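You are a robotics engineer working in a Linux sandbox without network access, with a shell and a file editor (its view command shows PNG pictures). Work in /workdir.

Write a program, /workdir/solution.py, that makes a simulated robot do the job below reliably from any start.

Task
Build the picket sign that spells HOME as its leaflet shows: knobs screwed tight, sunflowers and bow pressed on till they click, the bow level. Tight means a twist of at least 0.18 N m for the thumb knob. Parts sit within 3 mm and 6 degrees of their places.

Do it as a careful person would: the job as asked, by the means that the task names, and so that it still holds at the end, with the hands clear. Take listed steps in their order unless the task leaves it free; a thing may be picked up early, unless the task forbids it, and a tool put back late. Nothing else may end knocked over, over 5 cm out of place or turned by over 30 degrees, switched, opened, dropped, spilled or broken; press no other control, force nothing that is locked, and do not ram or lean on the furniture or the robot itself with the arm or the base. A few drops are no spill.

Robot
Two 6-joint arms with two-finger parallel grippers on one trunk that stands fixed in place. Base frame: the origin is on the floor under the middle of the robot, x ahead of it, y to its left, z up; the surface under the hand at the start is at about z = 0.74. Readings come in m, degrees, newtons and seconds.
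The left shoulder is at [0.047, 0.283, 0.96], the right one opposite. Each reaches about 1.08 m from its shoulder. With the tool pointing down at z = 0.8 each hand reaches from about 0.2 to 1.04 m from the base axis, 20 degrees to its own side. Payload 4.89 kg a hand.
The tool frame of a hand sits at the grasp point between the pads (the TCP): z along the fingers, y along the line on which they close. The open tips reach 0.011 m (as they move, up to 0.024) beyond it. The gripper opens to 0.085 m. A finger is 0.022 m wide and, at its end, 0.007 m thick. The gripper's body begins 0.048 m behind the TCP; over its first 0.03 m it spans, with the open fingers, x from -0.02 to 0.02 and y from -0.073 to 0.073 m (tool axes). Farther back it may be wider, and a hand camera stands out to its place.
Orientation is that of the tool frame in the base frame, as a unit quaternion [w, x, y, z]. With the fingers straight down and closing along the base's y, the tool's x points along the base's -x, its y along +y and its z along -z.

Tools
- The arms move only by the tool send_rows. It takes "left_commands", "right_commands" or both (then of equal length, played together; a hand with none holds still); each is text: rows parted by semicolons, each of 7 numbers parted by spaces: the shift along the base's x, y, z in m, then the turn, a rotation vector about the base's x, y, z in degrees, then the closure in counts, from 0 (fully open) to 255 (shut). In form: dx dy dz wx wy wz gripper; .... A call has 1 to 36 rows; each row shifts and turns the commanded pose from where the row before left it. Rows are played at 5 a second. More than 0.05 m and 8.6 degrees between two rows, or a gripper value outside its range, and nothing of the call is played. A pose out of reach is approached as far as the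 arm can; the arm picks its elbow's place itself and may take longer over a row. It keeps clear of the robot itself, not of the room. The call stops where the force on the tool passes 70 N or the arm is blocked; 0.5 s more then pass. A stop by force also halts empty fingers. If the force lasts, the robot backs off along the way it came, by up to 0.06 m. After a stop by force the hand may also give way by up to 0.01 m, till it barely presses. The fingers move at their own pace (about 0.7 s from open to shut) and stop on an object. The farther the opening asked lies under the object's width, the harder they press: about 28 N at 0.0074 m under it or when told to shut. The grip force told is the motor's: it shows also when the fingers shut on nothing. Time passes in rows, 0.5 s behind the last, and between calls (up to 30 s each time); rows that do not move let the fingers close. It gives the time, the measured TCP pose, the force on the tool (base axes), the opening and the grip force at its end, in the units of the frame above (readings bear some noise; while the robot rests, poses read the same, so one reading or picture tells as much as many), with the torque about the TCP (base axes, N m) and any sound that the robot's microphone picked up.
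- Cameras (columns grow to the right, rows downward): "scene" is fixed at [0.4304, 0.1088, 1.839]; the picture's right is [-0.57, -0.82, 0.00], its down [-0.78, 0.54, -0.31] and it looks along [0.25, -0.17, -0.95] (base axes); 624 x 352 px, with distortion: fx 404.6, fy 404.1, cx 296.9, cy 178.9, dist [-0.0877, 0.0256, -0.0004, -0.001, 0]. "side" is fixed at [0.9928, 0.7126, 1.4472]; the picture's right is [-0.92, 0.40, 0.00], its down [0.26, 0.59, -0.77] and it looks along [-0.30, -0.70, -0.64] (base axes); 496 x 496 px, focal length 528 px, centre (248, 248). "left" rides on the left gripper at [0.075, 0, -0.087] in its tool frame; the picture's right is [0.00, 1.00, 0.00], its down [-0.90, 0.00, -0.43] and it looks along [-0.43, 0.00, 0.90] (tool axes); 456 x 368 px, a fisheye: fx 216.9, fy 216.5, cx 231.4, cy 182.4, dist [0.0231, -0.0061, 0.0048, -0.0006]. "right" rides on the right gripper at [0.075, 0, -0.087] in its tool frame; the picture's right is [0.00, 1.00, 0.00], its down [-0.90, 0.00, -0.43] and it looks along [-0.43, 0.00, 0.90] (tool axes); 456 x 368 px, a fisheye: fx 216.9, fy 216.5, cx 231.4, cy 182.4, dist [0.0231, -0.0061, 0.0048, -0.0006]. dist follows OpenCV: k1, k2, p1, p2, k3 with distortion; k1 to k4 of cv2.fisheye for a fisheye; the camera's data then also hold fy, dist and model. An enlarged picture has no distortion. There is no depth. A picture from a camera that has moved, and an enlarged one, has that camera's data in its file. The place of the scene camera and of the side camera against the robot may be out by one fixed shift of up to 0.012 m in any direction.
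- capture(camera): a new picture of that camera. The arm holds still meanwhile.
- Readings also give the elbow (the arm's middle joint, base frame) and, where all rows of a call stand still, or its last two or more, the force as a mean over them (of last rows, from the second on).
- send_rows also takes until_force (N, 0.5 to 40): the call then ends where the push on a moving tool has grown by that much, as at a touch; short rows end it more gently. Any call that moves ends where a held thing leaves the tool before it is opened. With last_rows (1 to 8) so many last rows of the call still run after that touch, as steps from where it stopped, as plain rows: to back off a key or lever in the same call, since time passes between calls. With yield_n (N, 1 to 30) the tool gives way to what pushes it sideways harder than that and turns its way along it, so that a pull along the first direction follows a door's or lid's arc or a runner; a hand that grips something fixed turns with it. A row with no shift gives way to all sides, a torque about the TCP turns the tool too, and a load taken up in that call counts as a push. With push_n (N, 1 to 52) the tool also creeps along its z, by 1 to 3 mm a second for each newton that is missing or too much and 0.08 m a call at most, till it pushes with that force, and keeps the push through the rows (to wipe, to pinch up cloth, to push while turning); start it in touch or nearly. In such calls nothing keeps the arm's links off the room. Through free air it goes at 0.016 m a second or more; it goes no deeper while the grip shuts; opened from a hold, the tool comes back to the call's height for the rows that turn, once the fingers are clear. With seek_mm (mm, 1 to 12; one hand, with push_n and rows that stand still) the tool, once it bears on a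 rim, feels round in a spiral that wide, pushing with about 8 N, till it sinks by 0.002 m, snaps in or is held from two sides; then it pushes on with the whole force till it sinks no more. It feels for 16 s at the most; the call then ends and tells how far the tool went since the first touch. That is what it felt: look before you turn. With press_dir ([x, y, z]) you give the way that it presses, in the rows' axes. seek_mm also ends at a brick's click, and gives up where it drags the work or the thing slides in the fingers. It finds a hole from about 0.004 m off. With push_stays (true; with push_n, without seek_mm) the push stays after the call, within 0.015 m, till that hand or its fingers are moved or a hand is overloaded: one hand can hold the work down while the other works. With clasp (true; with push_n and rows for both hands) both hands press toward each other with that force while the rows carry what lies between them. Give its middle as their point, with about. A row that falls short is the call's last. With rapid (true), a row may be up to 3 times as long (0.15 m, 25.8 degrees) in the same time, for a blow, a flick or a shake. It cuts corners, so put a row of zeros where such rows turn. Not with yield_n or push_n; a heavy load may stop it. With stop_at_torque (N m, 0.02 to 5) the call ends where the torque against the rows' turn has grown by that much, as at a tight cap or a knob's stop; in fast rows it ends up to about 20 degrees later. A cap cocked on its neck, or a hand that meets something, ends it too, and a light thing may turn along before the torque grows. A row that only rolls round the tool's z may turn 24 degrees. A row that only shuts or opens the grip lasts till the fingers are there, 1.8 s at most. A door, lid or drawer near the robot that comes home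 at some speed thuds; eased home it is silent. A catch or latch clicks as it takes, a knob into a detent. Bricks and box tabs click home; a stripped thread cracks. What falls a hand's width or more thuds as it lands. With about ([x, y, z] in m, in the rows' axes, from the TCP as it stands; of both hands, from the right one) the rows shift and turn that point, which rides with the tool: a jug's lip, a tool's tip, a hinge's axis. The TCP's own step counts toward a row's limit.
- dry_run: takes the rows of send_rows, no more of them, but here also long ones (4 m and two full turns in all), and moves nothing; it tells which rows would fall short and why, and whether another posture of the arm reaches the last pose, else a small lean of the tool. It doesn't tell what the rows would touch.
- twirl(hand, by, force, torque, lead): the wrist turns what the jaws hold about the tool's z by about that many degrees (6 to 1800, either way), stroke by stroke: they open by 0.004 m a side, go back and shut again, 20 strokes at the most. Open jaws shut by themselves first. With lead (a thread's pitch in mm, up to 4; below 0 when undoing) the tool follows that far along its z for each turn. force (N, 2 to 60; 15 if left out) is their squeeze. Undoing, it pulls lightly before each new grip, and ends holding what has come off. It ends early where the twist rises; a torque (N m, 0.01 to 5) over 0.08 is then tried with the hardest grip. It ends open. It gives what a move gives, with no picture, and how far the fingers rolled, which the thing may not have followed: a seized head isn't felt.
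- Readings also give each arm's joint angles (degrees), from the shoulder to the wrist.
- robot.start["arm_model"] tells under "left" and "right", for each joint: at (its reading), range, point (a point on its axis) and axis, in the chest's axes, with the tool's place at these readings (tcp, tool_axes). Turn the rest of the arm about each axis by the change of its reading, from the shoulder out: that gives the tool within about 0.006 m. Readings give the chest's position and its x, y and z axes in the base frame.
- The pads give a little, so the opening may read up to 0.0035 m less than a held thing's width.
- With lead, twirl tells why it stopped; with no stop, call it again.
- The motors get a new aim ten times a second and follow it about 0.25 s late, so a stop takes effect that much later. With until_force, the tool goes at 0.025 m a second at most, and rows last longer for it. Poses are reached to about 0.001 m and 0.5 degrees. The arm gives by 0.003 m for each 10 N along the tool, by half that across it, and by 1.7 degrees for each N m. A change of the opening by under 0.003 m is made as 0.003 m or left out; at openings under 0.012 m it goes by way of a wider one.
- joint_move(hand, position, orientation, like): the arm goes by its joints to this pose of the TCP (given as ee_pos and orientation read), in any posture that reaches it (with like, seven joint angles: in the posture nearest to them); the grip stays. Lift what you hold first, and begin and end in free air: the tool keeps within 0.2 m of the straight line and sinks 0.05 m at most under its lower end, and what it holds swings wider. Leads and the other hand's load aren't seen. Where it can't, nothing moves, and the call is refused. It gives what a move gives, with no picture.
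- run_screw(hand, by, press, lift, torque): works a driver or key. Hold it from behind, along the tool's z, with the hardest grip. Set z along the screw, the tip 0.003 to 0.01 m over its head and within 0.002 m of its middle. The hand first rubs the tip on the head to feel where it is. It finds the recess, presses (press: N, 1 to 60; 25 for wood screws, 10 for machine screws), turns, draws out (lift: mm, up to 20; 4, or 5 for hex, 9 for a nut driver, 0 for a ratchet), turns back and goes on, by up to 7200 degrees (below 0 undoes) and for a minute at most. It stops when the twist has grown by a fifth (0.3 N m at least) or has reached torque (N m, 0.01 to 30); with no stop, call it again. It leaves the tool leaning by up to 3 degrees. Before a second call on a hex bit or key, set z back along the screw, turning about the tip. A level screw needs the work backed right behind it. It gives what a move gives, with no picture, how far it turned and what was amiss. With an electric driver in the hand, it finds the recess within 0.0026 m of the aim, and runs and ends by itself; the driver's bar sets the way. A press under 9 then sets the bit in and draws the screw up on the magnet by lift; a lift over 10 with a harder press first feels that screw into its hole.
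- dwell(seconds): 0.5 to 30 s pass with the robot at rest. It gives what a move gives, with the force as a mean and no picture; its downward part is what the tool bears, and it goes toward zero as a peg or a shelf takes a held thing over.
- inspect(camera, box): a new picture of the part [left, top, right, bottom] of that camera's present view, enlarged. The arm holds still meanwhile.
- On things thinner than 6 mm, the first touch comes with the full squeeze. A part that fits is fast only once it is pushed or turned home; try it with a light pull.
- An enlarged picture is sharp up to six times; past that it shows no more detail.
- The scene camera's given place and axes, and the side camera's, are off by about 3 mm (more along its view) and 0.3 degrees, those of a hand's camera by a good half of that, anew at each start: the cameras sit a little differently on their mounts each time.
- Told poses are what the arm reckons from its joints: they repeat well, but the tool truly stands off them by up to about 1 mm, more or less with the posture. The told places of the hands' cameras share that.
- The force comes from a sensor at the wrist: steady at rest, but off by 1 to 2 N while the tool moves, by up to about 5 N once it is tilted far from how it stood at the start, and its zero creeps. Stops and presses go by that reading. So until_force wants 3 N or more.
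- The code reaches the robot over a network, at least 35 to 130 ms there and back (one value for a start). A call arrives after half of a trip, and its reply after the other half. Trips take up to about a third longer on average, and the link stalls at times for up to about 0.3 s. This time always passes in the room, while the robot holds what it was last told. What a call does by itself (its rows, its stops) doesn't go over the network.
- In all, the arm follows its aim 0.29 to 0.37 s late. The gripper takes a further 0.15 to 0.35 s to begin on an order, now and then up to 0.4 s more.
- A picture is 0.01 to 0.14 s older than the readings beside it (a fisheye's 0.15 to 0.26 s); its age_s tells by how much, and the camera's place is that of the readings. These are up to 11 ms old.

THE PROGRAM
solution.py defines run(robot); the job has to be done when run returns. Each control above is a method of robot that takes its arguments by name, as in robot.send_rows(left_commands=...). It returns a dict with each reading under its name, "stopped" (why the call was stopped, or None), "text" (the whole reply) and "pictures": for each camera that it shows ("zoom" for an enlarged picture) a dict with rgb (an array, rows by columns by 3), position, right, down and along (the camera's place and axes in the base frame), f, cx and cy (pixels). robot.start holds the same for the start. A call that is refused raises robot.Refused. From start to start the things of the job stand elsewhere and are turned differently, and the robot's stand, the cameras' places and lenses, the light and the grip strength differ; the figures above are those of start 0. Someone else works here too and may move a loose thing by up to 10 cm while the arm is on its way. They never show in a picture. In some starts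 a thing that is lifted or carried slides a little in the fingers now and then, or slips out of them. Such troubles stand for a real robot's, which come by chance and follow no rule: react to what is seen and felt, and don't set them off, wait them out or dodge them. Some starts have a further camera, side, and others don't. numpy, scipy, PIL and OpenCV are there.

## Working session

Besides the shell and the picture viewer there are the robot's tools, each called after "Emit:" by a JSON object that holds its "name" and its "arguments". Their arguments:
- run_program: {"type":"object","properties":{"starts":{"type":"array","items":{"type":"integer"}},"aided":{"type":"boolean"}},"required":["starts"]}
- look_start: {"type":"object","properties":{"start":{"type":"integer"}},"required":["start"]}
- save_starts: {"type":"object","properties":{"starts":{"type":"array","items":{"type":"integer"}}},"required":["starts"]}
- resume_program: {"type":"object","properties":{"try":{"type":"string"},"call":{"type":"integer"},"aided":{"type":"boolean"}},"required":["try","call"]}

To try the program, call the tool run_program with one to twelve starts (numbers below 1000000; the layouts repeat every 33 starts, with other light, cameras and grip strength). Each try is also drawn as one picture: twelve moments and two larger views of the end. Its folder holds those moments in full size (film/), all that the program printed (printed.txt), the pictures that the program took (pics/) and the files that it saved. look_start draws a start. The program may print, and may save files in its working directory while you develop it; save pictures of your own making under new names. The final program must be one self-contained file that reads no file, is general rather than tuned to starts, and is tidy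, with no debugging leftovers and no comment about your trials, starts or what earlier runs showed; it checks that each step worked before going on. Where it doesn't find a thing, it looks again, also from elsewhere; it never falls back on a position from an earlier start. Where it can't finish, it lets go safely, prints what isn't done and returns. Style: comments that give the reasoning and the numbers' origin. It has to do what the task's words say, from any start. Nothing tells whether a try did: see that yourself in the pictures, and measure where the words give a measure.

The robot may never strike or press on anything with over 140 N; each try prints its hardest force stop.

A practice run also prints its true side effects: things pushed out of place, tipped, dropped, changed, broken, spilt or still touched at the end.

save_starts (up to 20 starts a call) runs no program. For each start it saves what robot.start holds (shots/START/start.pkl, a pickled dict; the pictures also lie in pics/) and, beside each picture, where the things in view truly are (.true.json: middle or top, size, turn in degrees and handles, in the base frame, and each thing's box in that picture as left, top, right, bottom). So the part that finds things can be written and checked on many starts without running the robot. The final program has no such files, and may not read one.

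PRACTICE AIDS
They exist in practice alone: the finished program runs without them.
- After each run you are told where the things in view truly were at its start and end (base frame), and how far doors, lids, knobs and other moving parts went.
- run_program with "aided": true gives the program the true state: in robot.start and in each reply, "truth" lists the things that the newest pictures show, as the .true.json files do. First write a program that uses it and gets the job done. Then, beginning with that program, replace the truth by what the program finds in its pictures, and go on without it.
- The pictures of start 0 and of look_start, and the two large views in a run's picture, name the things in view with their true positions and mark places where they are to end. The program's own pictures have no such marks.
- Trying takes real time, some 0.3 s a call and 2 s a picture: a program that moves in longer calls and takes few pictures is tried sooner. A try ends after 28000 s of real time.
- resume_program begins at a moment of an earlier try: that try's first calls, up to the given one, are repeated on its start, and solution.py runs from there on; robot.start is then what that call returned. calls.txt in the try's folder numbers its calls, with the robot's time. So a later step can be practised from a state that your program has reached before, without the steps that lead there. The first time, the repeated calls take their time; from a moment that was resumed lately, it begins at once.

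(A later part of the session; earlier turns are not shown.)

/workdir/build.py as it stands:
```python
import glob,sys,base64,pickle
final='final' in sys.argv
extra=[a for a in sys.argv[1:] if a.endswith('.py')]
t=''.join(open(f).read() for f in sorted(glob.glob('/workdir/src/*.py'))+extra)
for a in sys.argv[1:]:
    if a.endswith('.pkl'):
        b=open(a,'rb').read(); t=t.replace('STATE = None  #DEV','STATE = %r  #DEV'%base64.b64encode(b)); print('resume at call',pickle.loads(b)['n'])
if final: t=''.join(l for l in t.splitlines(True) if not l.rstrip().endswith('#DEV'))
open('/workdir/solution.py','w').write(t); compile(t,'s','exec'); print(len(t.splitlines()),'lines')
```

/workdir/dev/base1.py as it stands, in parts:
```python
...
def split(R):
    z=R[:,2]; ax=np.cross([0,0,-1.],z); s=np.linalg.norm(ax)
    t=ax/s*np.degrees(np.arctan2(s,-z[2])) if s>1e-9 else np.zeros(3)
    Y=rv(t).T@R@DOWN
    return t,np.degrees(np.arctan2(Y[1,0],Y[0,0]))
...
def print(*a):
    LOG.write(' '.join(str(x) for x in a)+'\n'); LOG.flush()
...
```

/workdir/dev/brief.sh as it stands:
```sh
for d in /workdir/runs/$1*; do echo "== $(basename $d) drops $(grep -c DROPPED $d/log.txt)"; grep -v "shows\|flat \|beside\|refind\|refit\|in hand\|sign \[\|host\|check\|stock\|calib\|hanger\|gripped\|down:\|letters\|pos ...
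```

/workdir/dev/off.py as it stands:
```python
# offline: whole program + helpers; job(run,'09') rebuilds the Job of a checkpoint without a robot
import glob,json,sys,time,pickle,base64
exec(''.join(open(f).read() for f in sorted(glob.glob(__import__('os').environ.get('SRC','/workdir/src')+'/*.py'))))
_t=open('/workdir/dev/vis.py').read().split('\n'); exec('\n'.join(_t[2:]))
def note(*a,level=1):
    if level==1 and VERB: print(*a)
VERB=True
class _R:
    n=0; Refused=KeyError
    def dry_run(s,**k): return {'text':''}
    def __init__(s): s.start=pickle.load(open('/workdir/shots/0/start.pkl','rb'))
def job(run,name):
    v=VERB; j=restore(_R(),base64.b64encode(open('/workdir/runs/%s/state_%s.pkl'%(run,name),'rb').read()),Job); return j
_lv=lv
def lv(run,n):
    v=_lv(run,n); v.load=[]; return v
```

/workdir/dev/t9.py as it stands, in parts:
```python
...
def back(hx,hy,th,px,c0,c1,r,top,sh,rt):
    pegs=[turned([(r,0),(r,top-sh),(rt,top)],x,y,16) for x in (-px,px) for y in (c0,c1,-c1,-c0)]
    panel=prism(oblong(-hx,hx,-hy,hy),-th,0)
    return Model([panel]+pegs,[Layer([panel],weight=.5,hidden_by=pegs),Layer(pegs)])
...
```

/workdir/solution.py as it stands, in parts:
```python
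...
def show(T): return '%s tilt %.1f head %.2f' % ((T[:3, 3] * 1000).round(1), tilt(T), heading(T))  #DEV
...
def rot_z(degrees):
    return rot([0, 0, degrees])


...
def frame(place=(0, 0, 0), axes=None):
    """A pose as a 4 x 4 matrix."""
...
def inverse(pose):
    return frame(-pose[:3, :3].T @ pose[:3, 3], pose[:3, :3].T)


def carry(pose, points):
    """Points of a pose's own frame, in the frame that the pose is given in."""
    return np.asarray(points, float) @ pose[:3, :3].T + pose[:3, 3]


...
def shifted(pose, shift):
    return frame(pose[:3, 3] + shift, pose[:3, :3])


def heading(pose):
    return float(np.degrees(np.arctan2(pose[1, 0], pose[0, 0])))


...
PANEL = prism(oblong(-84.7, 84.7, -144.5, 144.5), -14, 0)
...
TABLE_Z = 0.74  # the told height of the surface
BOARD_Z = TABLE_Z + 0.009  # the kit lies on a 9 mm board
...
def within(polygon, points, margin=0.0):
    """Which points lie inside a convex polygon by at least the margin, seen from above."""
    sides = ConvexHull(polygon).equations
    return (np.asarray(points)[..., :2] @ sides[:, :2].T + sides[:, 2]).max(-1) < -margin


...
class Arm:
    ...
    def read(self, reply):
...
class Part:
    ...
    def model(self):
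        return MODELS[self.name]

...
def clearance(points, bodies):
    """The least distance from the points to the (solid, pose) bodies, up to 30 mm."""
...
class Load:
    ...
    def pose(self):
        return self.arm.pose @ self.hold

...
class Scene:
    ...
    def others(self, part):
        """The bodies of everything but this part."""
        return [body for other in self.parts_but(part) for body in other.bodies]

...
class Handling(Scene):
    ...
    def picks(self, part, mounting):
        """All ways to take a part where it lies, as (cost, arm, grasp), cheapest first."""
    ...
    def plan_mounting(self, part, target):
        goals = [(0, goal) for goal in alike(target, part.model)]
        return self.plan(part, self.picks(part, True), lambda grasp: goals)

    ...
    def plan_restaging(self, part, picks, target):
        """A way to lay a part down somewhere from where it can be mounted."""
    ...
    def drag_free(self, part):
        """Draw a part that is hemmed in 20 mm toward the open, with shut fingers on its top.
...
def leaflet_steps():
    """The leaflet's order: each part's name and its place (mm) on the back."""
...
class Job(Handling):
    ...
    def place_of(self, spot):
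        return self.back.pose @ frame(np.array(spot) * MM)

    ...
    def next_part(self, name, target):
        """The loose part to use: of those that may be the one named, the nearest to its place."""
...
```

Emit:
{"name": "run_program", "arguments": {"starts": [32,59,53,54,55,56,57,58,60,61,62,63]}}

```text
start 32: the program ran to its end; ended at 1945 s after 904 calls; force stops 0; side effects: none; picture: runs/063_start32/film.png
truly, at the start (base frame, m): sign back middle [0.7, 0.035, 0.769], turned -90.0 degrees; white picket middle [0.646, 0.42, 0.765], turned -90.0 degrees; green picket middle [0.646, 0.335, 0.765], turned -90.0 degrees; white picket middle [0.67, -0.258, 0.763], turned -92.0 degrees; green picket middle [0.658, -0.373, 0.762], turned 106.0 degrees; cross rail middle [0.547, 0.035, 0.761], turned -90.0 degrees; cross rail middle [0.85, 0.035, 0.761], turned -90.0 degrees; letter h plaque middle [0.853, 0.338, 0.757], turned -85.0 degrees; wreath plaque middle [0.851, 0.421, 0.765], turned 84.0 degrees; letter m plaque middle [0.835, -0.388, 0.757], turned 26.0 degrees; letter e plaque middle [0.891, -0.299, 0.754], turned 119.0 degrees; thumb knob middle [0.525, 0.263, 0.758], turned 144.0 degrees; sunflower button middle [0.69, 0.245, 0.759], turned -90.0 degrees; thumb knob middle [0.635, 0.248, 0.758], turned -23.0 degrees; sunflower button middle [0.755, 0.245, 0.759], turned -90.0 degrees; thumb knob middle [0.525, -0.258, 0.758], turned -180.0 degrees
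truly, at the end (base frame, m): sign back middle [0.7, 0.036, 0.769], turned -90.0 degrees; white picket middle [0.698, 0.135, 0.771], turned -91.0 degrees; green picket middle [0.697, 0.069, 0.771], turned -90.0 degrees; white picket middle [0.698, 0.003, 0.771], turned -90.0 degrees; green picket middle [0.697, -0.063, 0.771], turned -90.0 degrees; cross rail middle [0.625, 0.037, 0.776], turned -91.0 degrees; cross rail middle [0.748, 0.036, 0.776], turned -90.0 degrees; letter h plaque middle [0.687, 0.136, 0.78], turned -91.0 degrees; wreath plaque middle [0.686, 0.068, 0.788], turned -91.0 degrees; letter m plaque middle [0.686, 0.004, 0.78], turned -91.0 degrees; letter e plaque middle [0.686, -0.063, 0.78], turned -90.0 degrees; thumb knob middle [0.625, 0.136, 0.79], turned 122.0 degrees; sunflower button middle [0.624, 0.07, 0.792], turned -91.0 degrees; thumb knob middle [0.749, 0.135, 0.79], turned -41.0 degrees; sunflower button middle [0.748, 0.069, 0.792], turned -90.0 degrees; thumb knob middle [0.624, -0.062, 0.79], turned 74.0 degrees
The sign is finished.

start 59: the program ran to its end; ended at 1934 s after 988 calls; force stops 0; side effects: none; picture: runs/063_start59/film.png
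truly, at the start (base frame, m): sign back middle [0.7, 0.035, 0.769], turned -90.0 degrees; white picket middle [0.647, 0.42, 0.765], turned -90.0 degrees; green picket middle [0.67, 0.335, 0.763], turned 97.0 degrees; white picket middle [0.647, -0.265, 0.765], turned -90.0 degrees; green picket middle [0.702, -0.396, 0.76], turned -66.0 degrees; cross rail middle [0.547, 0.035, 0.761], turned -90.0 degrees; cross rail middle [0.85, 0.035, 0.761], turned -90.0 degrees; letter h plaque middle [0.832, 0.348, 0.757], turned -91.0 degrees; wreath plaque middle [0.82, 0.42, 0.765], turned -90.0 degrees; letter m plaque middle [0.941, -0.277, 0.748], turned 114.0 degrees; letter e plaque middle [0.851, -0.16, 0.757], turned -62.0 degrees; thumb knob middle [0.571, 0.235, 0.758], turned 34.0 degrees; sunflower button middle [0.701, 0.232, 0.759], turned 82.0 degrees; thumb knob middle [0.625, 0.245, 0.758], turned -90.0 degrees; sunflower button middle [0.755, 0.245, 0.759], turned -90.0 degrees; thumb knob middle [0.548, -0.143, 0.758], turned 11.0 degrees
truly, at the end (base frame, m): sign back middle [0.699, 0.037, 0.769], turned -89.0 degrees; white picket middle [0.696, 0.135, 0.771], turned -89.0 degrees; green picket middle [0.697, 0.069, 0.771], turned -90.0 degrees; white picket middle [0.697, 0.004, 0.771], turned -90.0 degrees; green picket middle [0.698, -0.063, 0.771], turned -90.0 degrees; cross rail middle [0.624, 0.036, 0.776], turned -90.0 degrees; cross rail middle [0.747, 0.037, 0.776], turned -90.0 degrees; letter h plaque middle [0.685, 0.135, 0.78], turned -89.0 degrees; wreath plaque middle [0.685, 0.069, 0.788], turned -90.0 degrees; letter m plaque middle [0.686, 0.004, 0.78], turned -90.0 degrees; letter e plaque middle [0.687, -0.063, 0.78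], turned -90.0 degrees; thumb knob middle [0.622, 0.135, 0.79], turned 10.0 degrees; sunflower button middle [0.747, 0.07, 0.792], turned 80.0 degrees; thumb knob middle [0.746, 0.136, 0.79], turned -110.0 degrees; sunflower button middle [0.623, 0.069, 0.792], turned -90.0 degrees; thumb knob middle [0.624, -0.063, 0.79], turned -14.0 degrees
The sign is finished.

start 53: the program ran to its end; ended at 1860 s after 839 calls; force stops 0; side effects: none; picture: runs/063_start53/film.png
truly, at the start (base frame, m): sign back middle [0.647, -0.074, 0.769], turned -90.0 degrees; white picket middle [0.592, 0.311, 0.765], turned -90.0 degrees; green picket middle [0.592, 0.226, 0.765], turned -90.0 degrees; white picket middle [0.593, -0.374, 0.765], turned -90.0 degrees; green picket middle [0.571, -0.484, 0.765], turned -78.0 degrees; cross rail middle [0.493, -0.075, 0.761], turned -90.0 degrees; cross rail middle [0.796, -0.074, 0.761], turned -90.0 degrees; letter h plaque middle [0.755, 0.243, 0.757], turned -102.0 degrees; wreath plaque middle [0.766, 0.311, 0.765], turned -90.0 degrees; letter m plaque middle [0.943, -0.43, 0.748], turned -165.0 degrees; letter e plaque middle [0.805, -0.39, 0.757], turned -6.0 degrees; thumb knob middle [0.517, 0.113, 0.758], turned 155.0 degrees; sunflower button middle [0.636, 0.136, 0.759], turned -90.0 degrees; thumb knob middle [0.571, 0.136, 0.758], turned -90.0 degrees; sunflower button middle [0.701, 0.136, 0.759], turned -90.0 degrees; thumb knob middle [0.504, -0.32, 0.758], turned 176.0 degrees
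truly, at the end (base frame, m): sign back middle [0.645, -0.074, 0.769], turned -90.0 degrees; white picket middle [0.643, 0.025, 0.771], turned -90.0 degrees; green picket middle [0.643, -0.041, 0.771], turned -90.0 degrees; white picket middle [0.643, -0.107, 0.771], turned -90.0 degrees; green picket middle [0.644, -0.173, 0.771], turned -90.0 degrees; cross rail middle [0.57, -0.075, 0.776], turned -90.0 degrees; cross rail middle [0.693, -0.074, 0.776], turned -90.0 degrees; letter h plaque middle [0.632, 0.025, 0.78], turned -90.0 degrees; wreath plaque middle [0.632, -0.041, 0.788], turned -90.0 degrees; letter m plaque middle [0.632, -0.107, 0.78], turned -90.0 degrees; letter e plaque middle [0.632, -0.173, 0.78], turned -90.0 degrees; thumb knob middle [0.569, 0.025, 0.79], turned 138.0 degrees; sunflower button middle [0.569, -0.041, 0.792], turned -91.0 degrees; thumb knob middle [0.693, 0.025, 0.79], turned -105.0 degrees; sunflower button middle [0.693, -0.041, 0.792], turned -90.0 degrees; thumb knob middle [0.57, -0.173, 0.79], turned 146.0 degrees
The sign is finished.

start 54: the program ran to its end; ended at 1814 s after 795 calls; force stops 0; side effects: none; picture: runs/063_start54/film.png
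truly, at the start (base frame, m): sign back middle [0.7, 0.035, 0.769], turned -90.0 degrees; white picket middle [0.646, 0.42, 0.765], turned -90.0 degrees; green picket middle [0.646, 0.335, 0.765], turned -90.0 degrees; white picket middle [0.646, -0.265, 0.765], turned -90.0 degrees; green picket middle [0.646, -0.35, 0.765], turned -90.0 degrees; cross rail middle [0.547, 0.035, 0.761], turned -90.0 degrees; cross rail middle [0.85, 0.035, 0.761], turned -90.0 degrees; letter h plaque middle [0.812, 0.312, 0.757], turned 70.0 degrees; wreath plaque middle [0.82, 0.42, 0.765], turned -90.0 degrees; letter m plaque middle [0.847, -0.206, 0.757], turned -165.0 degrees; letter e plaque middle [0.973, -0.252, 0.748], turned 135.0 degrees; thumb knob middle [0.545, 0.274, 0.758], turned -31.0 degrees; sunflower button middle [0.69, 0.245, 0.759], turned -90.0 degrees; thumb knob middle [0.607, 0.276, 0.758], turned -127.0 degrees; sunflower button middle [0.755, 0.245, 0.759], turned -90.0 degrees; thumb knob middle [0.523, -0.152, 0.758], turned 122.0 degrees
truly, at the end (base frame, m): sign back middle [0.699, 0.036, 0.769], turned -90.0 degrees; white picket middle [0.697, 0.135, 0.771], turned -90.0 degrees; green picket middle [0.697, 0.069, 0.771], turned -90.0 degrees; white picket middle [0.697, 0.004, 0.771], turned -90.0 degrees; green picket middle [0.697, -0.062, 0.771], turned -90.0 degrees; cross rail middle [0.623, 0.036, 0.776], turned -90.0 degrees; cross rail middle [0.747, 0.036, 0.776], turned -90.0 degrees; letter h plaque middle [0.685, 0.135, 0.78], turned 90.0 degrees; wreath plaque middle [0.686, 0.068, 0.788], turned -90.0 degrees; letter m plaque middle [0.685, 0.003, 0.78], turned -90.0 degrees; letter e plaque middle [0.686, -0.062,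 0.78], turned -90.0 degrees; thumb knob middle [0.624, 0.136, 0.79], turned -55.0 degrees; sunflower button middle [0.623, 0.07, 0.792], turned -90.0 degrees; thumb knob middle [0.748, 0.135, 0.79], turned -150.0 degrees; sunflower button middle [0.747, 0.069, 0.792], turned -91.0 degrees; thumb knob middle [0.623, -0.062, 0.79], turned 98.0 degrees
The sign is finished.

start 55: the program ran to its end; ended at 1784 s after 810 calls; force stops 0; side effects: none; picture: runs/063_start55/film.png
truly, at the start (base frame, m): sign back middle [0.658, 0.07, 0.769], turned -92.0 degrees; white picket middle [0.595, 0.434, 0.765], turned -90.0 degrees; green picket middle [0.595, 0.349, 0.765], turned -90.0 degrees; white picket middle [0.594, -0.251, 0.765], turned -90.0 degrees; green picket middle [0.594, -0.336, 0.765], turned -90.0 degrees; cross rail middle [0.495, 0.049, 0.761], turned -90.0 degrees; cross rail middle [0.798, 0.048, 0.761], turned -90.0 degrees; letter h plaque middle [0.81, 0.335, 0.757], turned 31.0 degrees; wreath plaque middle [0.798, 0.422, 0.765], turned -73.0 degrees; letter m plaque middle [0.787, -0.171, 0.757], turned 25.0 degrees; letter e plaque middle [0.939, -0.276, 0.748], turned -111.0 degrees; thumb knob middle [0.475, 0.25, 0.758], turned 101.0 degrees; sunflower button middle [0.648, 0.268, 0.759], turned 174.0 degrees; thumb knob middle [0.573, 0.259, 0.758], turned -90.0 degrees; sunflower button middle [0.703, 0.258, 0.759], turned -90.0 degrees; thumb knob middle [0.523, -0.118, 0.758], turned 84.0 degrees
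truly, at the end (base frame, m): sign back middle [0.655, 0.071, 0.769], turned -92.0 degrees; white picket middle [0.658, 0.169, 0.771], turned -92.0 degrees; green picket middle [0.655, 0.104, 0.771], turned -92.0 degrees; white picket middle [0.652, 0.038, 0.771], turned -92.0 degrees; green picket middle [0.65, -0.029, 0.771], turned -92.0 degrees; cross rail middle [0.581, 0.074, 0.776], turned -92.0 degrees; cross rail middle [0.704, 0.068, 0.776], turned -92.0 degrees; letter h plaque middle [0.647, 0.17, 0.78], turned 88.0 degrees; wreath plaque middle [0.644, 0.104, 0.788], turned -92.0 degrees; letter m plaque middle [0.641, 0.039, 0.78], turned -92.0 degrees; letter e plaque middle [0.639, -0.028, 0.78], turned -92.0 degrees; thumb knob middle [0.584, 0.173, 0.79], turned 78.0 degrees; sunflower button middle [0.581, 0.107, 0.792], turned 171.0 degrees; thumb knob middle [0.708, 0.168, 0.79], turned -111.0 degrees; sunflower button middle [0.705, 0.102, 0.792], turned -102.0 degrees; thumb knob middle [0.7, -0.03, 0.79], turned 54.0 degrees
The sign is finished.

start 56: the program ran to its end; ended at 1841 s after 820 calls; force stops 0; side effects: none; picture: runs/063_start56/film.png
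truly, at the start (base frame, m): sign back middle [0.65, -0.015, 0.769], turned -90.0 degrees; white picket middle [0.582, 0.377, 0.765], turned -95.0 degrees; green picket middle [0.596, 0.285, 0.765], turned -90.0 degrees; white picket middle [0.596, -0.315, 0.765], turned -90.0 degrees; green picket middle [0.596, -0.4, 0.765], turned -90.0 degrees; cross rail middle [0.497, -0.015, 0.761], turned -90.0 degrees; cross rail middle [0.8, -0.015, 0.761], turned -90.0 degrees; letter h plaque middle [0.77, 0.285, 0.757], turned -90.0 degrees; wreath plaque middle [0.77, 0.37, 0.765], turned -90.0 degrees; letter m plaque middle [0.807, -0.294, 0.757], turned -119.0 degrees; letter e plaque middle [0.96, -0.353, 0.748], turned -112.0 degrees; thumb knob middle [0.5, 0.177, 0.758], turned -55.0 degrees; sunflower button middle [0.64, 0.195, 0.759], turned -90.0 degrees; thumb knob middle [0.584, 0.169, 0.758], turned 147.0 degrees; sunflower button middle [0.705, 0.195, 0.759], turned -90.0 degrees; thumb knob middle [0.486, -0.186, 0.758], turned -120.0 degrees
truly, at the end (base frame, m): sign back middle [0.649, -0.014, 0.769], turned -91.0 degrees; white picket middle [0.648, 0.085, 0.771], turned -91.0 degrees; green picket middle [0.647, 0.019, 0.771], turned -91.0 degrees; white picket middle [0.647, -0.047, 0.771], turned -91.0 degrees; green picket middle [0.646, -0.113, 0.771], turned -91.0 degrees; cross rail middle [0.574, -0.013, 0.776], turned -91.0 degrees; cross rail middle [0.697, -0.015, 0.776], turned -91.0 degrees; letter h plaque middle [0.637, 0.084, 0.78], turned -91.0 degrees; wreath plaque middle [0.635, 0.019, 0.788], turned -92.0 degrees; letter m plaque middle [0.636, -0.046, 0.78], turned -91.0 degrees; letter e plaque middle [0.634, -0.113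, 0.78], turned -91.0 degrees; thumb knob middle [0.575, 0.086, 0.79], turned -83.0 degrees; sunflower button middle [0.574, 0.02, 0.792], turned -91.0 degrees; thumb knob middle [0.699, 0.085, 0.79], turned 130.0 degrees; sunflower button middle [0.698, 0.019, 0.792], turned -91.0 degrees; thumb knob middle [0.573, -0.112, 0.79], turned -145.0 degrees
The sign is finished.

start 57: the program ran to its end; ended at 1734 s after 787 calls; force stops 0; side effects: none; picture: runs/063_start57/film.png
truly, at the start (base frame, m): sign back middle [0.65, -0.015, 0.769], turned -90.0 degrees; white picket middle [0.596, 0.37, 0.765], turned -90.0 degrees; green picket middle [0.596, 0.285, 0.765], turned -90.0 degrees; white picket middle [0.596, -0.315, 0.765], turned -90.0 degrees; green picket middle [0.596, -0.4, 0.765], turned -90.0 degrees; cross rail middle [0.497, -0.015, 0.761], turned -90.0 degrees; cross rail middle [0.8, -0.015, 0.761], turned -90.0 degrees; letter h plaque middle [0.794, 0.267, 0.757], turned 135.0 degrees; wreath plaque middle [0.77, 0.37, 0.765], turned -90.0 degrees; letter m plaque middle [0.77, -0.4, 0.757], turned -90.0 degrees; letter e plaque middle [0.823, -0.32, 0.757], turned -51.0 degrees; thumb knob middle [0.49, 0.222, 0.758], turned 177.0 degrees; sunflower button middle [0.64, 0.195, 0.759], turned -90.0 degrees; thumb knob middle [0.556, 0.165, 0.758], turned 43.0 degrees; sunflower button middle [0.705, 0.195, 0.759], turned -90.0 degrees; thumb knob middle [0.484, -0.228, 0.758], turned -63.0 degrees
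truly, at the end (base frame, m): sign back middle [0.648, -0.013, 0.769], turned -90.0 degrees; white picket middle [0.647, 0.086, 0.771], turned -90.0 degrees; green picket middle [0.647, 0.019, 0.771], turned -90.0 degrees; white picket middle [0.647, -0.046, 0.771], turned -90.0 degrees; green picket middle [0.646, -0.112, 0.771], turned -90.0 degrees; cross rail middle [0.573, -0.013, 0.776], turned -90.0 degrees; cross rail middle [0.697, -0.014, 0.776], turned -90.0 degrees; letter h plaque middle [0.636, 0.086, 0.78], turned 90.0 degrees; wreath plaque middle [0.636, 0.02, 0.788], turned -89.0 degrees; letter m plaque middle [0.635, -0.046, 0.78], turned -90.0 degrees; letter e plaque middle [0.635, -0.113, 0.78], turned -90.0 degrees; thumb knob middle [0.573, 0.086, 0.79], turned 166.0 degrees; sunflower button middle [0.573, 0.02, 0.792], turned -90.0 degrees; thumb knob middle [0.697, 0.086, 0.79], turned 18.0 degrees; sunflower button middle [0.697, 0.02, 0.792], turned -90.0 degrees; thumb knob middle [0.573, -0.112, 0.79], turned -87.0 degrees
The sign is finished.

start 58: the program ran to its end; ended at 1802 s after 863 calls; force stops 0; side effects: none; picture: runs/063_start58/film.png
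truly, at the start (base frame, m): sign back middle [0.75, -0.015, 0.769], turned -90.0 degrees; white picket middle [0.696, 0.37, 0.765], turned -90.0 degrees; green picket middle [0.696, 0.285, 0.765], turned -90.0 degrees; white picket middle [0.696, -0.315, 0.765], turned -90.0 degrees; green picket middle [0.739, -0.433, 0.762], turned -101.0 degrees; cross rail middle [0.597, -0.015, 0.761], turned -90.0 degrees; cross rail middle [0.9, -0.015, 0.761], turned -90.0 degrees; letter h plaque middle [0.87, 0.285, 0.757], turned -90.0 degrees; wreath plaque middle [0.933, 0.367, 0.763], turned -83.0 degrees; letter m plaque middle [0.924, -0.292, 0.757], turned 140.0 degrees; letter e plaque middle [0.946, -0.39, 0.754], turned 108.0 degrees; thumb knob middle [0.577, 0.175, 0.758], turned 42.0 degrees; sunflower button middle [0.753, 0.171, 0.759], turned -8.0 degrees; thumb knob middle [0.658, 0.175, 0.758], turned -78.0 degrees; sunflower button middle [0.805, 0.195, 0.759], turned -90.0 degrees; thumb knob middle [0.609, -0.181, 0.758], turned -60.0 degrees
truly, at the end (base frame, m): sign back middle [0.75, -0.014, 0.769], turned -90.0 degrees; white picket middle [0.749, 0.086, 0.771], turned -90.0 degrees; green picket middle [0.749, 0.019, 0.771], turned -90.0 degrees; white picket middle [0.749, -0.047, 0.771], turned -90.0 degrees; green picket middle [0.748, -0.113, 0.771], turned -90.0 degrees; cross rail middle [0.675, -0.014, 0.776], turned -90.0 degrees; cross rail middle [0.799, -0.013, 0.776], turned -90.0 degrees; letter h plaque middle [0.737, 0.086, 0.78], turned -90.0 degrees; wreath plaque middle [0.737, 0.019, 0.788], turned -91.0 degrees; letter m plaque middle [0.738, -0.046, 0.78], turned -90.0 degrees; letter e plaque middle [0.737,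 -0.113, 0.78], turned -90.0 degrees; thumb knob middle [0.675, 0.085, 0.79], turned 15.0 degrees; sunflower button middle [0.799, 0.019, 0.792], turned -8.0 degrees; thumb knob middle [0.799, 0.085, 0.79], turned -102.0 degrees; sunflower button middle [0.675, 0.019, 0.792], turned -90.0 degrees; thumb knob middle [0.675, -0.113, 0.79], turned -85.0 degrees
The sign is finished.

start 60: the program ran to its end; ended at 1759 s after 875 calls; force stops 0; side effects: none; picture: runs/063_start60/film.png
truly, at the start (base frame, m): sign back middle [0.7, 0.036, 0.769], turned -90.0 degrees; white picket middle [0.648, 0.421, 0.765], turned -90.0 degrees; green picket middle [0.647, 0.336, 0.765], turned -90.0 degrees; white picket middle [0.644, -0.264, 0.765], turned -90.0 degrees; green picket middle [0.644, -0.349, 0.765], turned -90.0 degrees; cross rail middle [0.546, 0.037, 0.761], turned -90.0 degrees; cross rail middle [0.849, 0.035, 0.761], turned -90.0 degrees; letter h plaque middle [0.821, 0.336, 0.757], turned -90.0 degrees; wreath plaque middle [0.821, 0.421, 0.765], turned -90.0 degrees; letter m plaque middle [0.84, -0.387, 0.757], turned 103.0 degrees; letter e plaque middle [0.885, -0.223, 0.755], turned 102.0 degrees; thumb knob middle [0.507, 0.261, 0.753], turned 110.0 degrees; sunflower button middle [0.69, 0.246, 0.759], turned -90.0 degrees; thumb knob middle [0.602, 0.263, 0.758], turned 0.0 degrees; sunflower button middle [0.752, 0.234, 0.759], turned 55.0 degrees; thumb knob middle [0.586, -0.183, 0.758], turned -138.0 degrees
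truly, at the end (base frame, m): sign back middle [0.698, 0.037, 0.769], turned -90.0 degrees; white picket middle [0.697, 0.136, 0.771], turned -90.0 degrees; green picket middle [0.696, 0.07, 0.771], turned -90.0 degrees; white picket middle [0.697, 0.004, 0.771], turned -90.0 degrees; green picket middle [0.696, -0.062, 0.771], turned -90.0 degrees; cross rail middle [0.623, 0.036, 0.776], turned -90.0 degrees; cross rail middle [0.746, 0.037, 0.776], turned -90.0 degrees; letter h plaque middle [0.685, 0.135, 0.78], turned -90.0 degrees; wreath plaque middle [0.684, 0.07, 0.788], turned -90.0 degrees; letter m plaque middle [0.685, 0.004, 0.78], turned -90.0 degrees; letter e plaque middle [0.685, -0.062, 0.78], turned -89.0 degrees; thumb knob middle [0.623, 0.136, 0.79], turned 135.0 degrees; sunflower button middle [0.623, 0.07, 0.792], turned -92.0 degrees; thumb knob middle [0.747, 0.136, 0.79], turned -15.0 degrees; sunflower button middle [0.747, 0.07, 0.792], turned 55.0 degrees; thumb knob middle [0.747, -0.062, 0.79], turned -159.0 degrees
The sign is finished.

start 61: the program ran to its end; ended at 1939 s after 899 calls; force stops 0; side effects: none; picture: runs/063_start61/film.png
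truly, at the start (base frame, m): sign back middle [0.65, 0.035, 0.769], turned -90.0 degrees; white picket middle [0.588, 0.415, 0.765], turned 92.0 degrees; green picket middle [0.597, 0.335, 0.765], turned -90.0 degrees; white picket middle [0.597, -0.265, 0.765], turned -90.0 degrees; green picket middle [0.561, -0.399, 0.757], turned -49.0 degrees; cross rail middle [0.497, 0.035, 0.761], turned -90.0 degrees; cross rail middle [0.8, 0.035, 0.761], turned -90.0 degrees; letter h plaque middle [0.808, 0.343, 0.757], turned 136.0 degrees; wreath plaque middle [0.77, 0.42, 0.765], turned -90.0 degrees; letter m plaque middle [0.754, -0.374, 0.757], turned 65.0 degrees; letter e plaque middle [0.966, -0.23, 0.748], turned -133.0 degrees; thumb knob middle [0.491, 0.203, 0.758], turned -39.0 degrees; sunflower button middle [0.64, 0.245, 0.759], turned -90.0 degrees; thumb knob middle [0.588, 0.255, 0.758], turned -84.0 degrees; sunflower button middle [0.705, 0.245, 0.759], turned -90.0 degrees; thumb knob middle [0.456, -0.176, 0.753], turned -108.0 degrees
truly, at the end (base frame, m): sign back middle [0.648, 0.037, 0.769], turned -90.0 degrees; white picket middle [0.646, 0.135, 0.771], turned -90.0 degrees; green picket middle [0.646, 0.069, 0.771], turned -90.0 degrees; white picket middle [0.647, 0.004, 0.771], turned -90.0 degrees; green picket middle [0.647, -0.062, 0.771], turned -90.0 degrees; cross rail middle [0.573, 0.036, 0.776], turned -90.0 degrees; cross rail middle [0.697, 0.037, 0.776], turned -90.0 degrees; letter h plaque middle [0.634, 0.136, 0.78], turned 90.0 degrees; wreath plaque middle [0.635, 0.069, 0.788], turned -90.0 degrees; letter m plaque middle [0.635, 0.004, 0.78], turned -90.0 degrees; letter e plaque middle [0.635, -0.063,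 0.78], turned -90.0 degrees; thumb knob middle [0.572, 0.135, 0.79], turned -58.0 degrees; sunflower button middle [0.573, 0.069, 0.792], turned -89.0 degrees; thumb knob middle [0.696, 0.136, 0.79], turned -104.0 degrees; sunflower button middle [0.697, 0.07, 0.792], turned -90.0 degrees; thumb knob middle [0.573, -0.063, 0.79], turned -151.0 degrees
The sign is finished.

start 62: the program ran to its end; ended at 1919 s after 889 calls; force stops 0; side effects: none; picture: runs/063_start62/film.png
truly, at the start (base frame, m): sign back middle [0.8, -0.115, 0.769], turned -90.0 degrees; white picket middle [0.747, 0.27, 0.765], turned -90.0 degrees; green picket middle [0.747, 0.185, 0.765], turned -90.0 degrees; white picket middle [0.747, -0.415, 0.765], turned -90.0 degrees; green picket middle [0.747, -0.5, 0.765], turned -90.0 degrees; cross rail middle [0.647, -0.115, 0.761], turned -90.0 degrees; cross rail middle [0.95, -0.115, 0.761], turned -90.0 degrees; letter h plaque middle [0.941, 0.182, 0.757], turned 110.0 degrees; wreath plaque middle [0.92, 0.27, 0.765], turned -90.0 degrees; letter m plaque middle [0.929, -0.316, 0.757], turned -127.0 degrees; letter e plaque middle [0.974, -0.491, 0.757], turned 165.0 degrees; thumb knob middle [0.604, 0.119, 0.753], turned 40.0 degrees; sunflower button middle [0.801, 0.071, 0.759], turned 17.0 degrees; thumb knob middle [0.668, 0.106, 0.758], turned -151.0 degrees; sunflower button middle [0.855, 0.095, 0.759], turned -90.0 degrees; thumb knob middle [0.633, -0.355, 0.758], turned 144.0 degrees
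truly, at the end (base frame, m): sign back middle [0.798, -0.113, 0.769], turned -90.0 degrees; white picket middle [0.796, -0.014, 0.771], turned -90.0 degrees; green picket middle [0.795, -0.079, 0.771], turned -90.0 degrees; white picket middle [0.796, -0.146, 0.771], turned -90.0 degrees; green picket middle [0.796, -0.212, 0.771], turned -90.0 degrees; cross rail middle [0.723, -0.114, 0.776], turned -90.0 degrees; cross rail middle [0.847, -0.114, 0.776], turned -90.0 degrees; letter h plaque middle [0.785, -0.014, 0.78], turned 90.0 degrees; wreath plaque middle [0.783, -0.079, 0.788], turned -90.0 degrees; letter m plaque middle [0.785, -0.146, 0.78], turned -90.0 degrees; letter e plaque middle [0.785, -0.212, 0.78], turned -90.0 degrees; thumb knob middle [0.722, -0.014, 0.79], turned 39.0 degrees; sunflower button middle [0.846, -0.08, 0.792], turned 18.0 degrees; thumb knob middle [0.846, -0.014, 0.79], turned -173.0 degrees; sunflower button middle [0.722, -0.08, 0.792], turned -90.0 degrees; thumb knob middle [0.722, -0.212, 0.79], turned 122.0 degrees
The sign is finished.

start 63: the program ran to its end; ended at 1707 s after 804 calls; force stops 0; side effects: none; picture: runs/063_start63/film.png
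truly, at the start (base frame, m): sign back middle [0.6, 0.035, 0.769], turned -90.0 degrees; white picket middle [0.547, 0.42, 0.765], turned -90.0 degrees; green picket middle [0.546, 0.335, 0.765], turned -90.0 degrees; white picket middle [0.532, -0.26, 0.765], turned 103.0 degrees; green picket middle [0.56, -0.393, 0.76], turned -69.0 degrees; cross rail middle [0.447, 0.035, 0.761], turned -90.0 degrees; cross rail middle [0.75, 0.035, 0.761], turned -90.0 degrees; letter h plaque middle [0.718, 0.343, 0.757], turned -42.0 degrees; wreath plaque middle [0.772, 0.432, 0.765], turned 109.0 degrees; letter m plaque middle [0.742, -0.184, 0.757], turned -177.0 degrees; letter e plaque middle [0.795, -0.271, 0.754], turned 88.0 degrees; thumb knob middle [0.591, 0.274, 0.758], turned 114.0 degrees; sunflower button middle [0.589, 0.215, 0.759], turned 9.0 degrees; thumb knob middle [0.507, 0.235, 0.758], turned 173.0 degrees; sunflower button middle [0.649, 0.265, 0.759], turned -131.0 degrees; thumb knob middle [0.471, -0.129, 0.758], turned -88.0 degrees
truly, at the end (base frame, m): sign back middle [0.6, 0.036, 0.769], turned -91.0 degrees; white picket middle [0.6, 0.136, 0.771], turned -91.0 degrees; green picket middle [0.598, 0.069, 0.771], turned -91.0 degrees; white picket middle [0.598, 0.004, 0.771], turned -91.0 degrees; green picket middle [0.597, -0.063, 0.771], turned -91.0 degrees; cross rail middle [0.524, 0.037, 0.776], turned -91.0 degrees; cross rail middle [0.648, 0.037, 0.776], turned -91.0 degrees; letter h plaque middle [0.588, 0.136, 0.78], turned -91.0 degrees; wreath plaque middle [0.586, 0.069, 0.788], turned -91.0 degrees; letter m plaque middle [0.586, 0.004, 0.78], turned -91.0 degrees; letter e plaque middle [0.586, -0.063, 0.78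], turned -90.0 degrees; thumb knob middle [0.649, 0.135, 0.79], turned 96.0 degrees; sunflower button middle [0.649, 0.069, 0.792], turned 10.0 degrees; thumb knob middle [0.525, 0.136, 0.79], turned 145.0 degrees; sunflower button middle [0.525, 0.07, 0.792], turned -133.0 degrees; thumb knob middle [0.523, -0.062, 0.79], turned -110.0 degrees
The sign is finished.
```

```bash
cd /workdir; sh dev/brief.sh 063 2 260 | cut -c1-240; for r in runs/063_start*; do echo $r $(grep -c "torque asked for" $r/log.txt) clicks $(grep -c -E "press: .*(snap|click)" $r/log.txt) noclick $(grep -c "NO CLICK" $r/log.txt) bow $(awk '/STEP 18/{f=1} f&&/check/&&!/checkpoint/{l=$0} END{print l}' $r/log.txt | sed 's/.*\] turn/turn/') maxcost $(grep -o "cost [0-9.]*" $r/log.txt | awk '{if($2>m)m=$2} END{print m}'); done
```

```text
== 063_start32 drops 2
== 063_start53 drops 0
8 knob: L0 dir MOVED L0? MISS L0 dir 
== 063_start54 drops 0
== 063_start55 drops 1
== 063_start56 drops 1
== 063_start57 drops 0
== 063_start58 drops 0
== 063_start59 drops 1
18 bow: L0 NO L0 NO L0 NO L0 DRAG dragged L0 RES L0 dir 
== 063_start60 drops 0
== 063_start61 drops 1
== 063_start62 drops 1
== 063_start63 drops 0
runs/063_start32 4 clicks 5 noclick 0 bow turn -0.02 shares [0.68] maxcost 4.1
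runs/063_start53 4 clicks 5 noclick 0 bow turn 0.33 shares [0.74] maxcost 6.5
runs/063_start54 4 clicks 5 noclick 0 bow turn -0.58 shares [0.79] maxcost 3.3
runs/063_start55 4 clicks 5 noclick 0 bow turn -0.20 shares [0.71] maxcost 3.4
runs/063_start56 4 clicks 5 noclick 0 bow turn 0.62 shares [0.74] maxcost 3.1
runs/063_start57 4 clicks 5 noclick 0 bow turn 0.23 shares [0.8] maxcost 2.9
runs/063_start58 4 clicks 5 noclick 0 bow turn 0.34 shares [0.76] maxcost 4.7
runs/063_start59 4 clicks 5 noclick 0 bow turn 0.33 shares [0.78] maxcost 6.3
runs/063_start60 4 clicks 5 noclick 0 bow turn 0.19 shares [0.77] maxcost 5.6
runs/063_start61 4 clicks 5 noclick 0 bow turn -0.90 shares [0.73] maxcost 3.4
runs/063_start62 4 clicks 5 noclick 0 bow turn -0.76 shares [0.78] maxcost 3.7
runs/063_start63 4 clicks 5 noclick 0 bow turn 0.15 shares [0.72] maxcost 3.1
```

View /workdir/runs/063_start59/film.png

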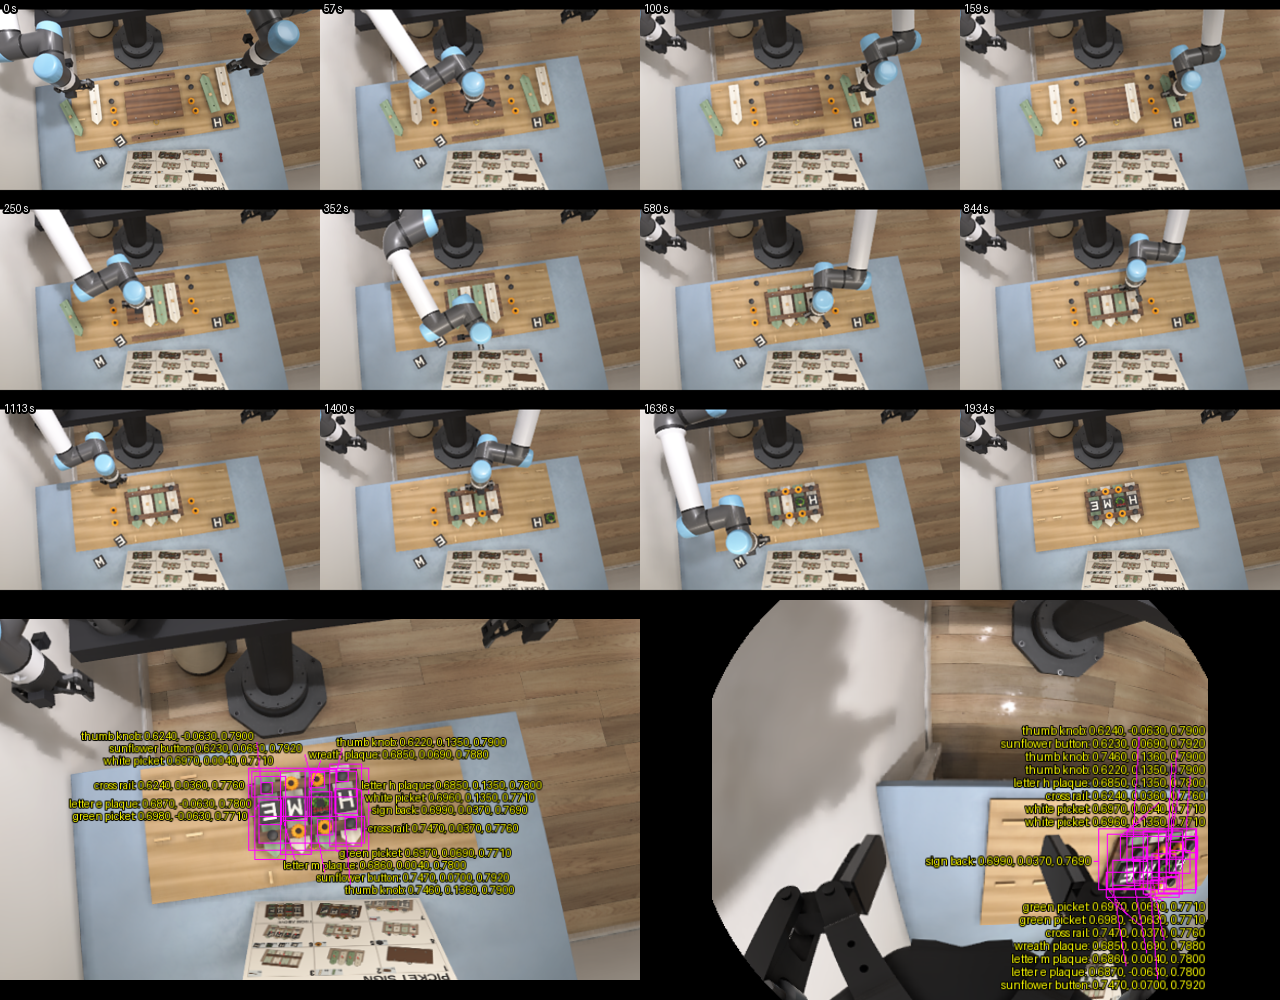

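```bash
cd /workdir; cat > /tmp/mc.py <<'E'
exec(open('/workdir/dev/off.py').read())
VERB=False
import random
rng=np.random.default_rng(1)
runs=[r.split('/')[-1] for r in glob.glob('/workdir/runs/063_start*')+glob.glob('/workdir/runs/05[01]_start*')]
class Hov(Exception): pass
n=0; t0=time.time()
while time.time()-t0<1900:
    run=random.choice(runs); step=random.choice([0,3,4,5,6,9,10,14,15,16,17,16,17,18,18,18])
    j=job(run,'%02d'%step); name,spot=leaflet_steps()[step]; target=j.place_of(spot)
    part=j.next_part(name,target)
    if part is None: continue
    if part.name=='plaque': part.name=name
    a=rng.uniform(0,2*np.pi); d=rng.uniform(0.03,0.1)
    p=part.pose[:3,3]+d*np.array([np.cos(a),np.sin(a),0])
    part.pose=frame(np.r_[p[:2],BOARD_Z],rot_z(heading(part.pose)+rng.choice([0,90,180,270])*(part.kind=='plaque')+rng.uniform(-10,10)))
    on=within(j.room.board,part.corners)
    if on.any() and not on.all(): continue
    if not on.any(): part.pose[2,3]=TABLE_Z
    pts=np.vstack([carry(part.pose,part.model.inner),part.corners]); pts[:,2]=part.pose[2,3]+0.005
    if not within(j.room.table,part.corners,0.01).all() or clearance(pts,j.others(part)+j.room.leaflet)<0.008: continue
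    if within(carry(j.back.pose,PANEL.corners)[:,:2],pts,-0.008).any(): continue
    start=show(part.pose); res='FAIL'; n+=1
    def hov(*a): raise Hov
    j.hover=hov
    for k in range(6):
        c=j.plan_mounting(part,target).cost
        if c==np.inf: c=j.plan_restaging(part,j.picks(part,False),target).cost
        if c<np.inf: res='ok' if k==0 else 'dragged%d'%k; break
        try: j.drag_free(part); res='FAIL nodrag%d'%k; break
        except Hov:
            tb=sys.exc_info()[2].tb_next; part.pose=shifted(part.pose,0.7*tb.tb_frame.f_locals['step'])
    L=j.room.leaflet[0][1]
    print(res,run,name,start,'cost %.1f'%c,'leaf',(carry(inverse(L),p)[:2]*1000).round(),flush=True)
E
(OMP_NUM_THREADS=1 nice -n 19 python3 /tmp/mc.py > /tmp/mc.txt 2>&1 &); sleep 25; cat /tmp/mc.txt | cut -c1-200 | tail -8; python3 build.py final; cmp solution.py /tmp/final_v2.py && echo same
```

```text
ok 050_start202 bow [921.28 273.82 740.  ] tilt 0.00 head 174.99 cost 0.0 leaf [-60. 159.]
ok 051_start215 bow [995.89 267.3  740.  ] tilt 0.00 head 114.92 cost 4.2 leaf [ 48. 264.]
ok 063_start56 rail [773.15  11.95 749.  ] tilt 0.00 head -0.59 cost 7.5 leaf [-126.   80.]
ok 050_start206 wreath [849.55 289.87 749.  ] tilt 0.00 head -115.33 cost 2.7 leaf [-158.  414.]
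ok 063_start55 E [ 906.3 -327.   740. ] tilt 0.00 head -107.86 cost 2.6 leaf [ -11. -379.]
ok 063_start54 knob [641.09 293.71 749.  ] tilt 0.00 head 6.68 cost 0.0 leaf [-298.  279.]
ok 051_start215 M [ 812.31 -331.18  749.  ] tilt 0.00 head 160.50 cost 3.4 leaf [-123. -338.]
ok 050_start205 bow [859.83 164.55 740.  ] tilt 0.00 head 140.08 cost 0.2 leaf [-59. 144.]
2525 lines
same
```

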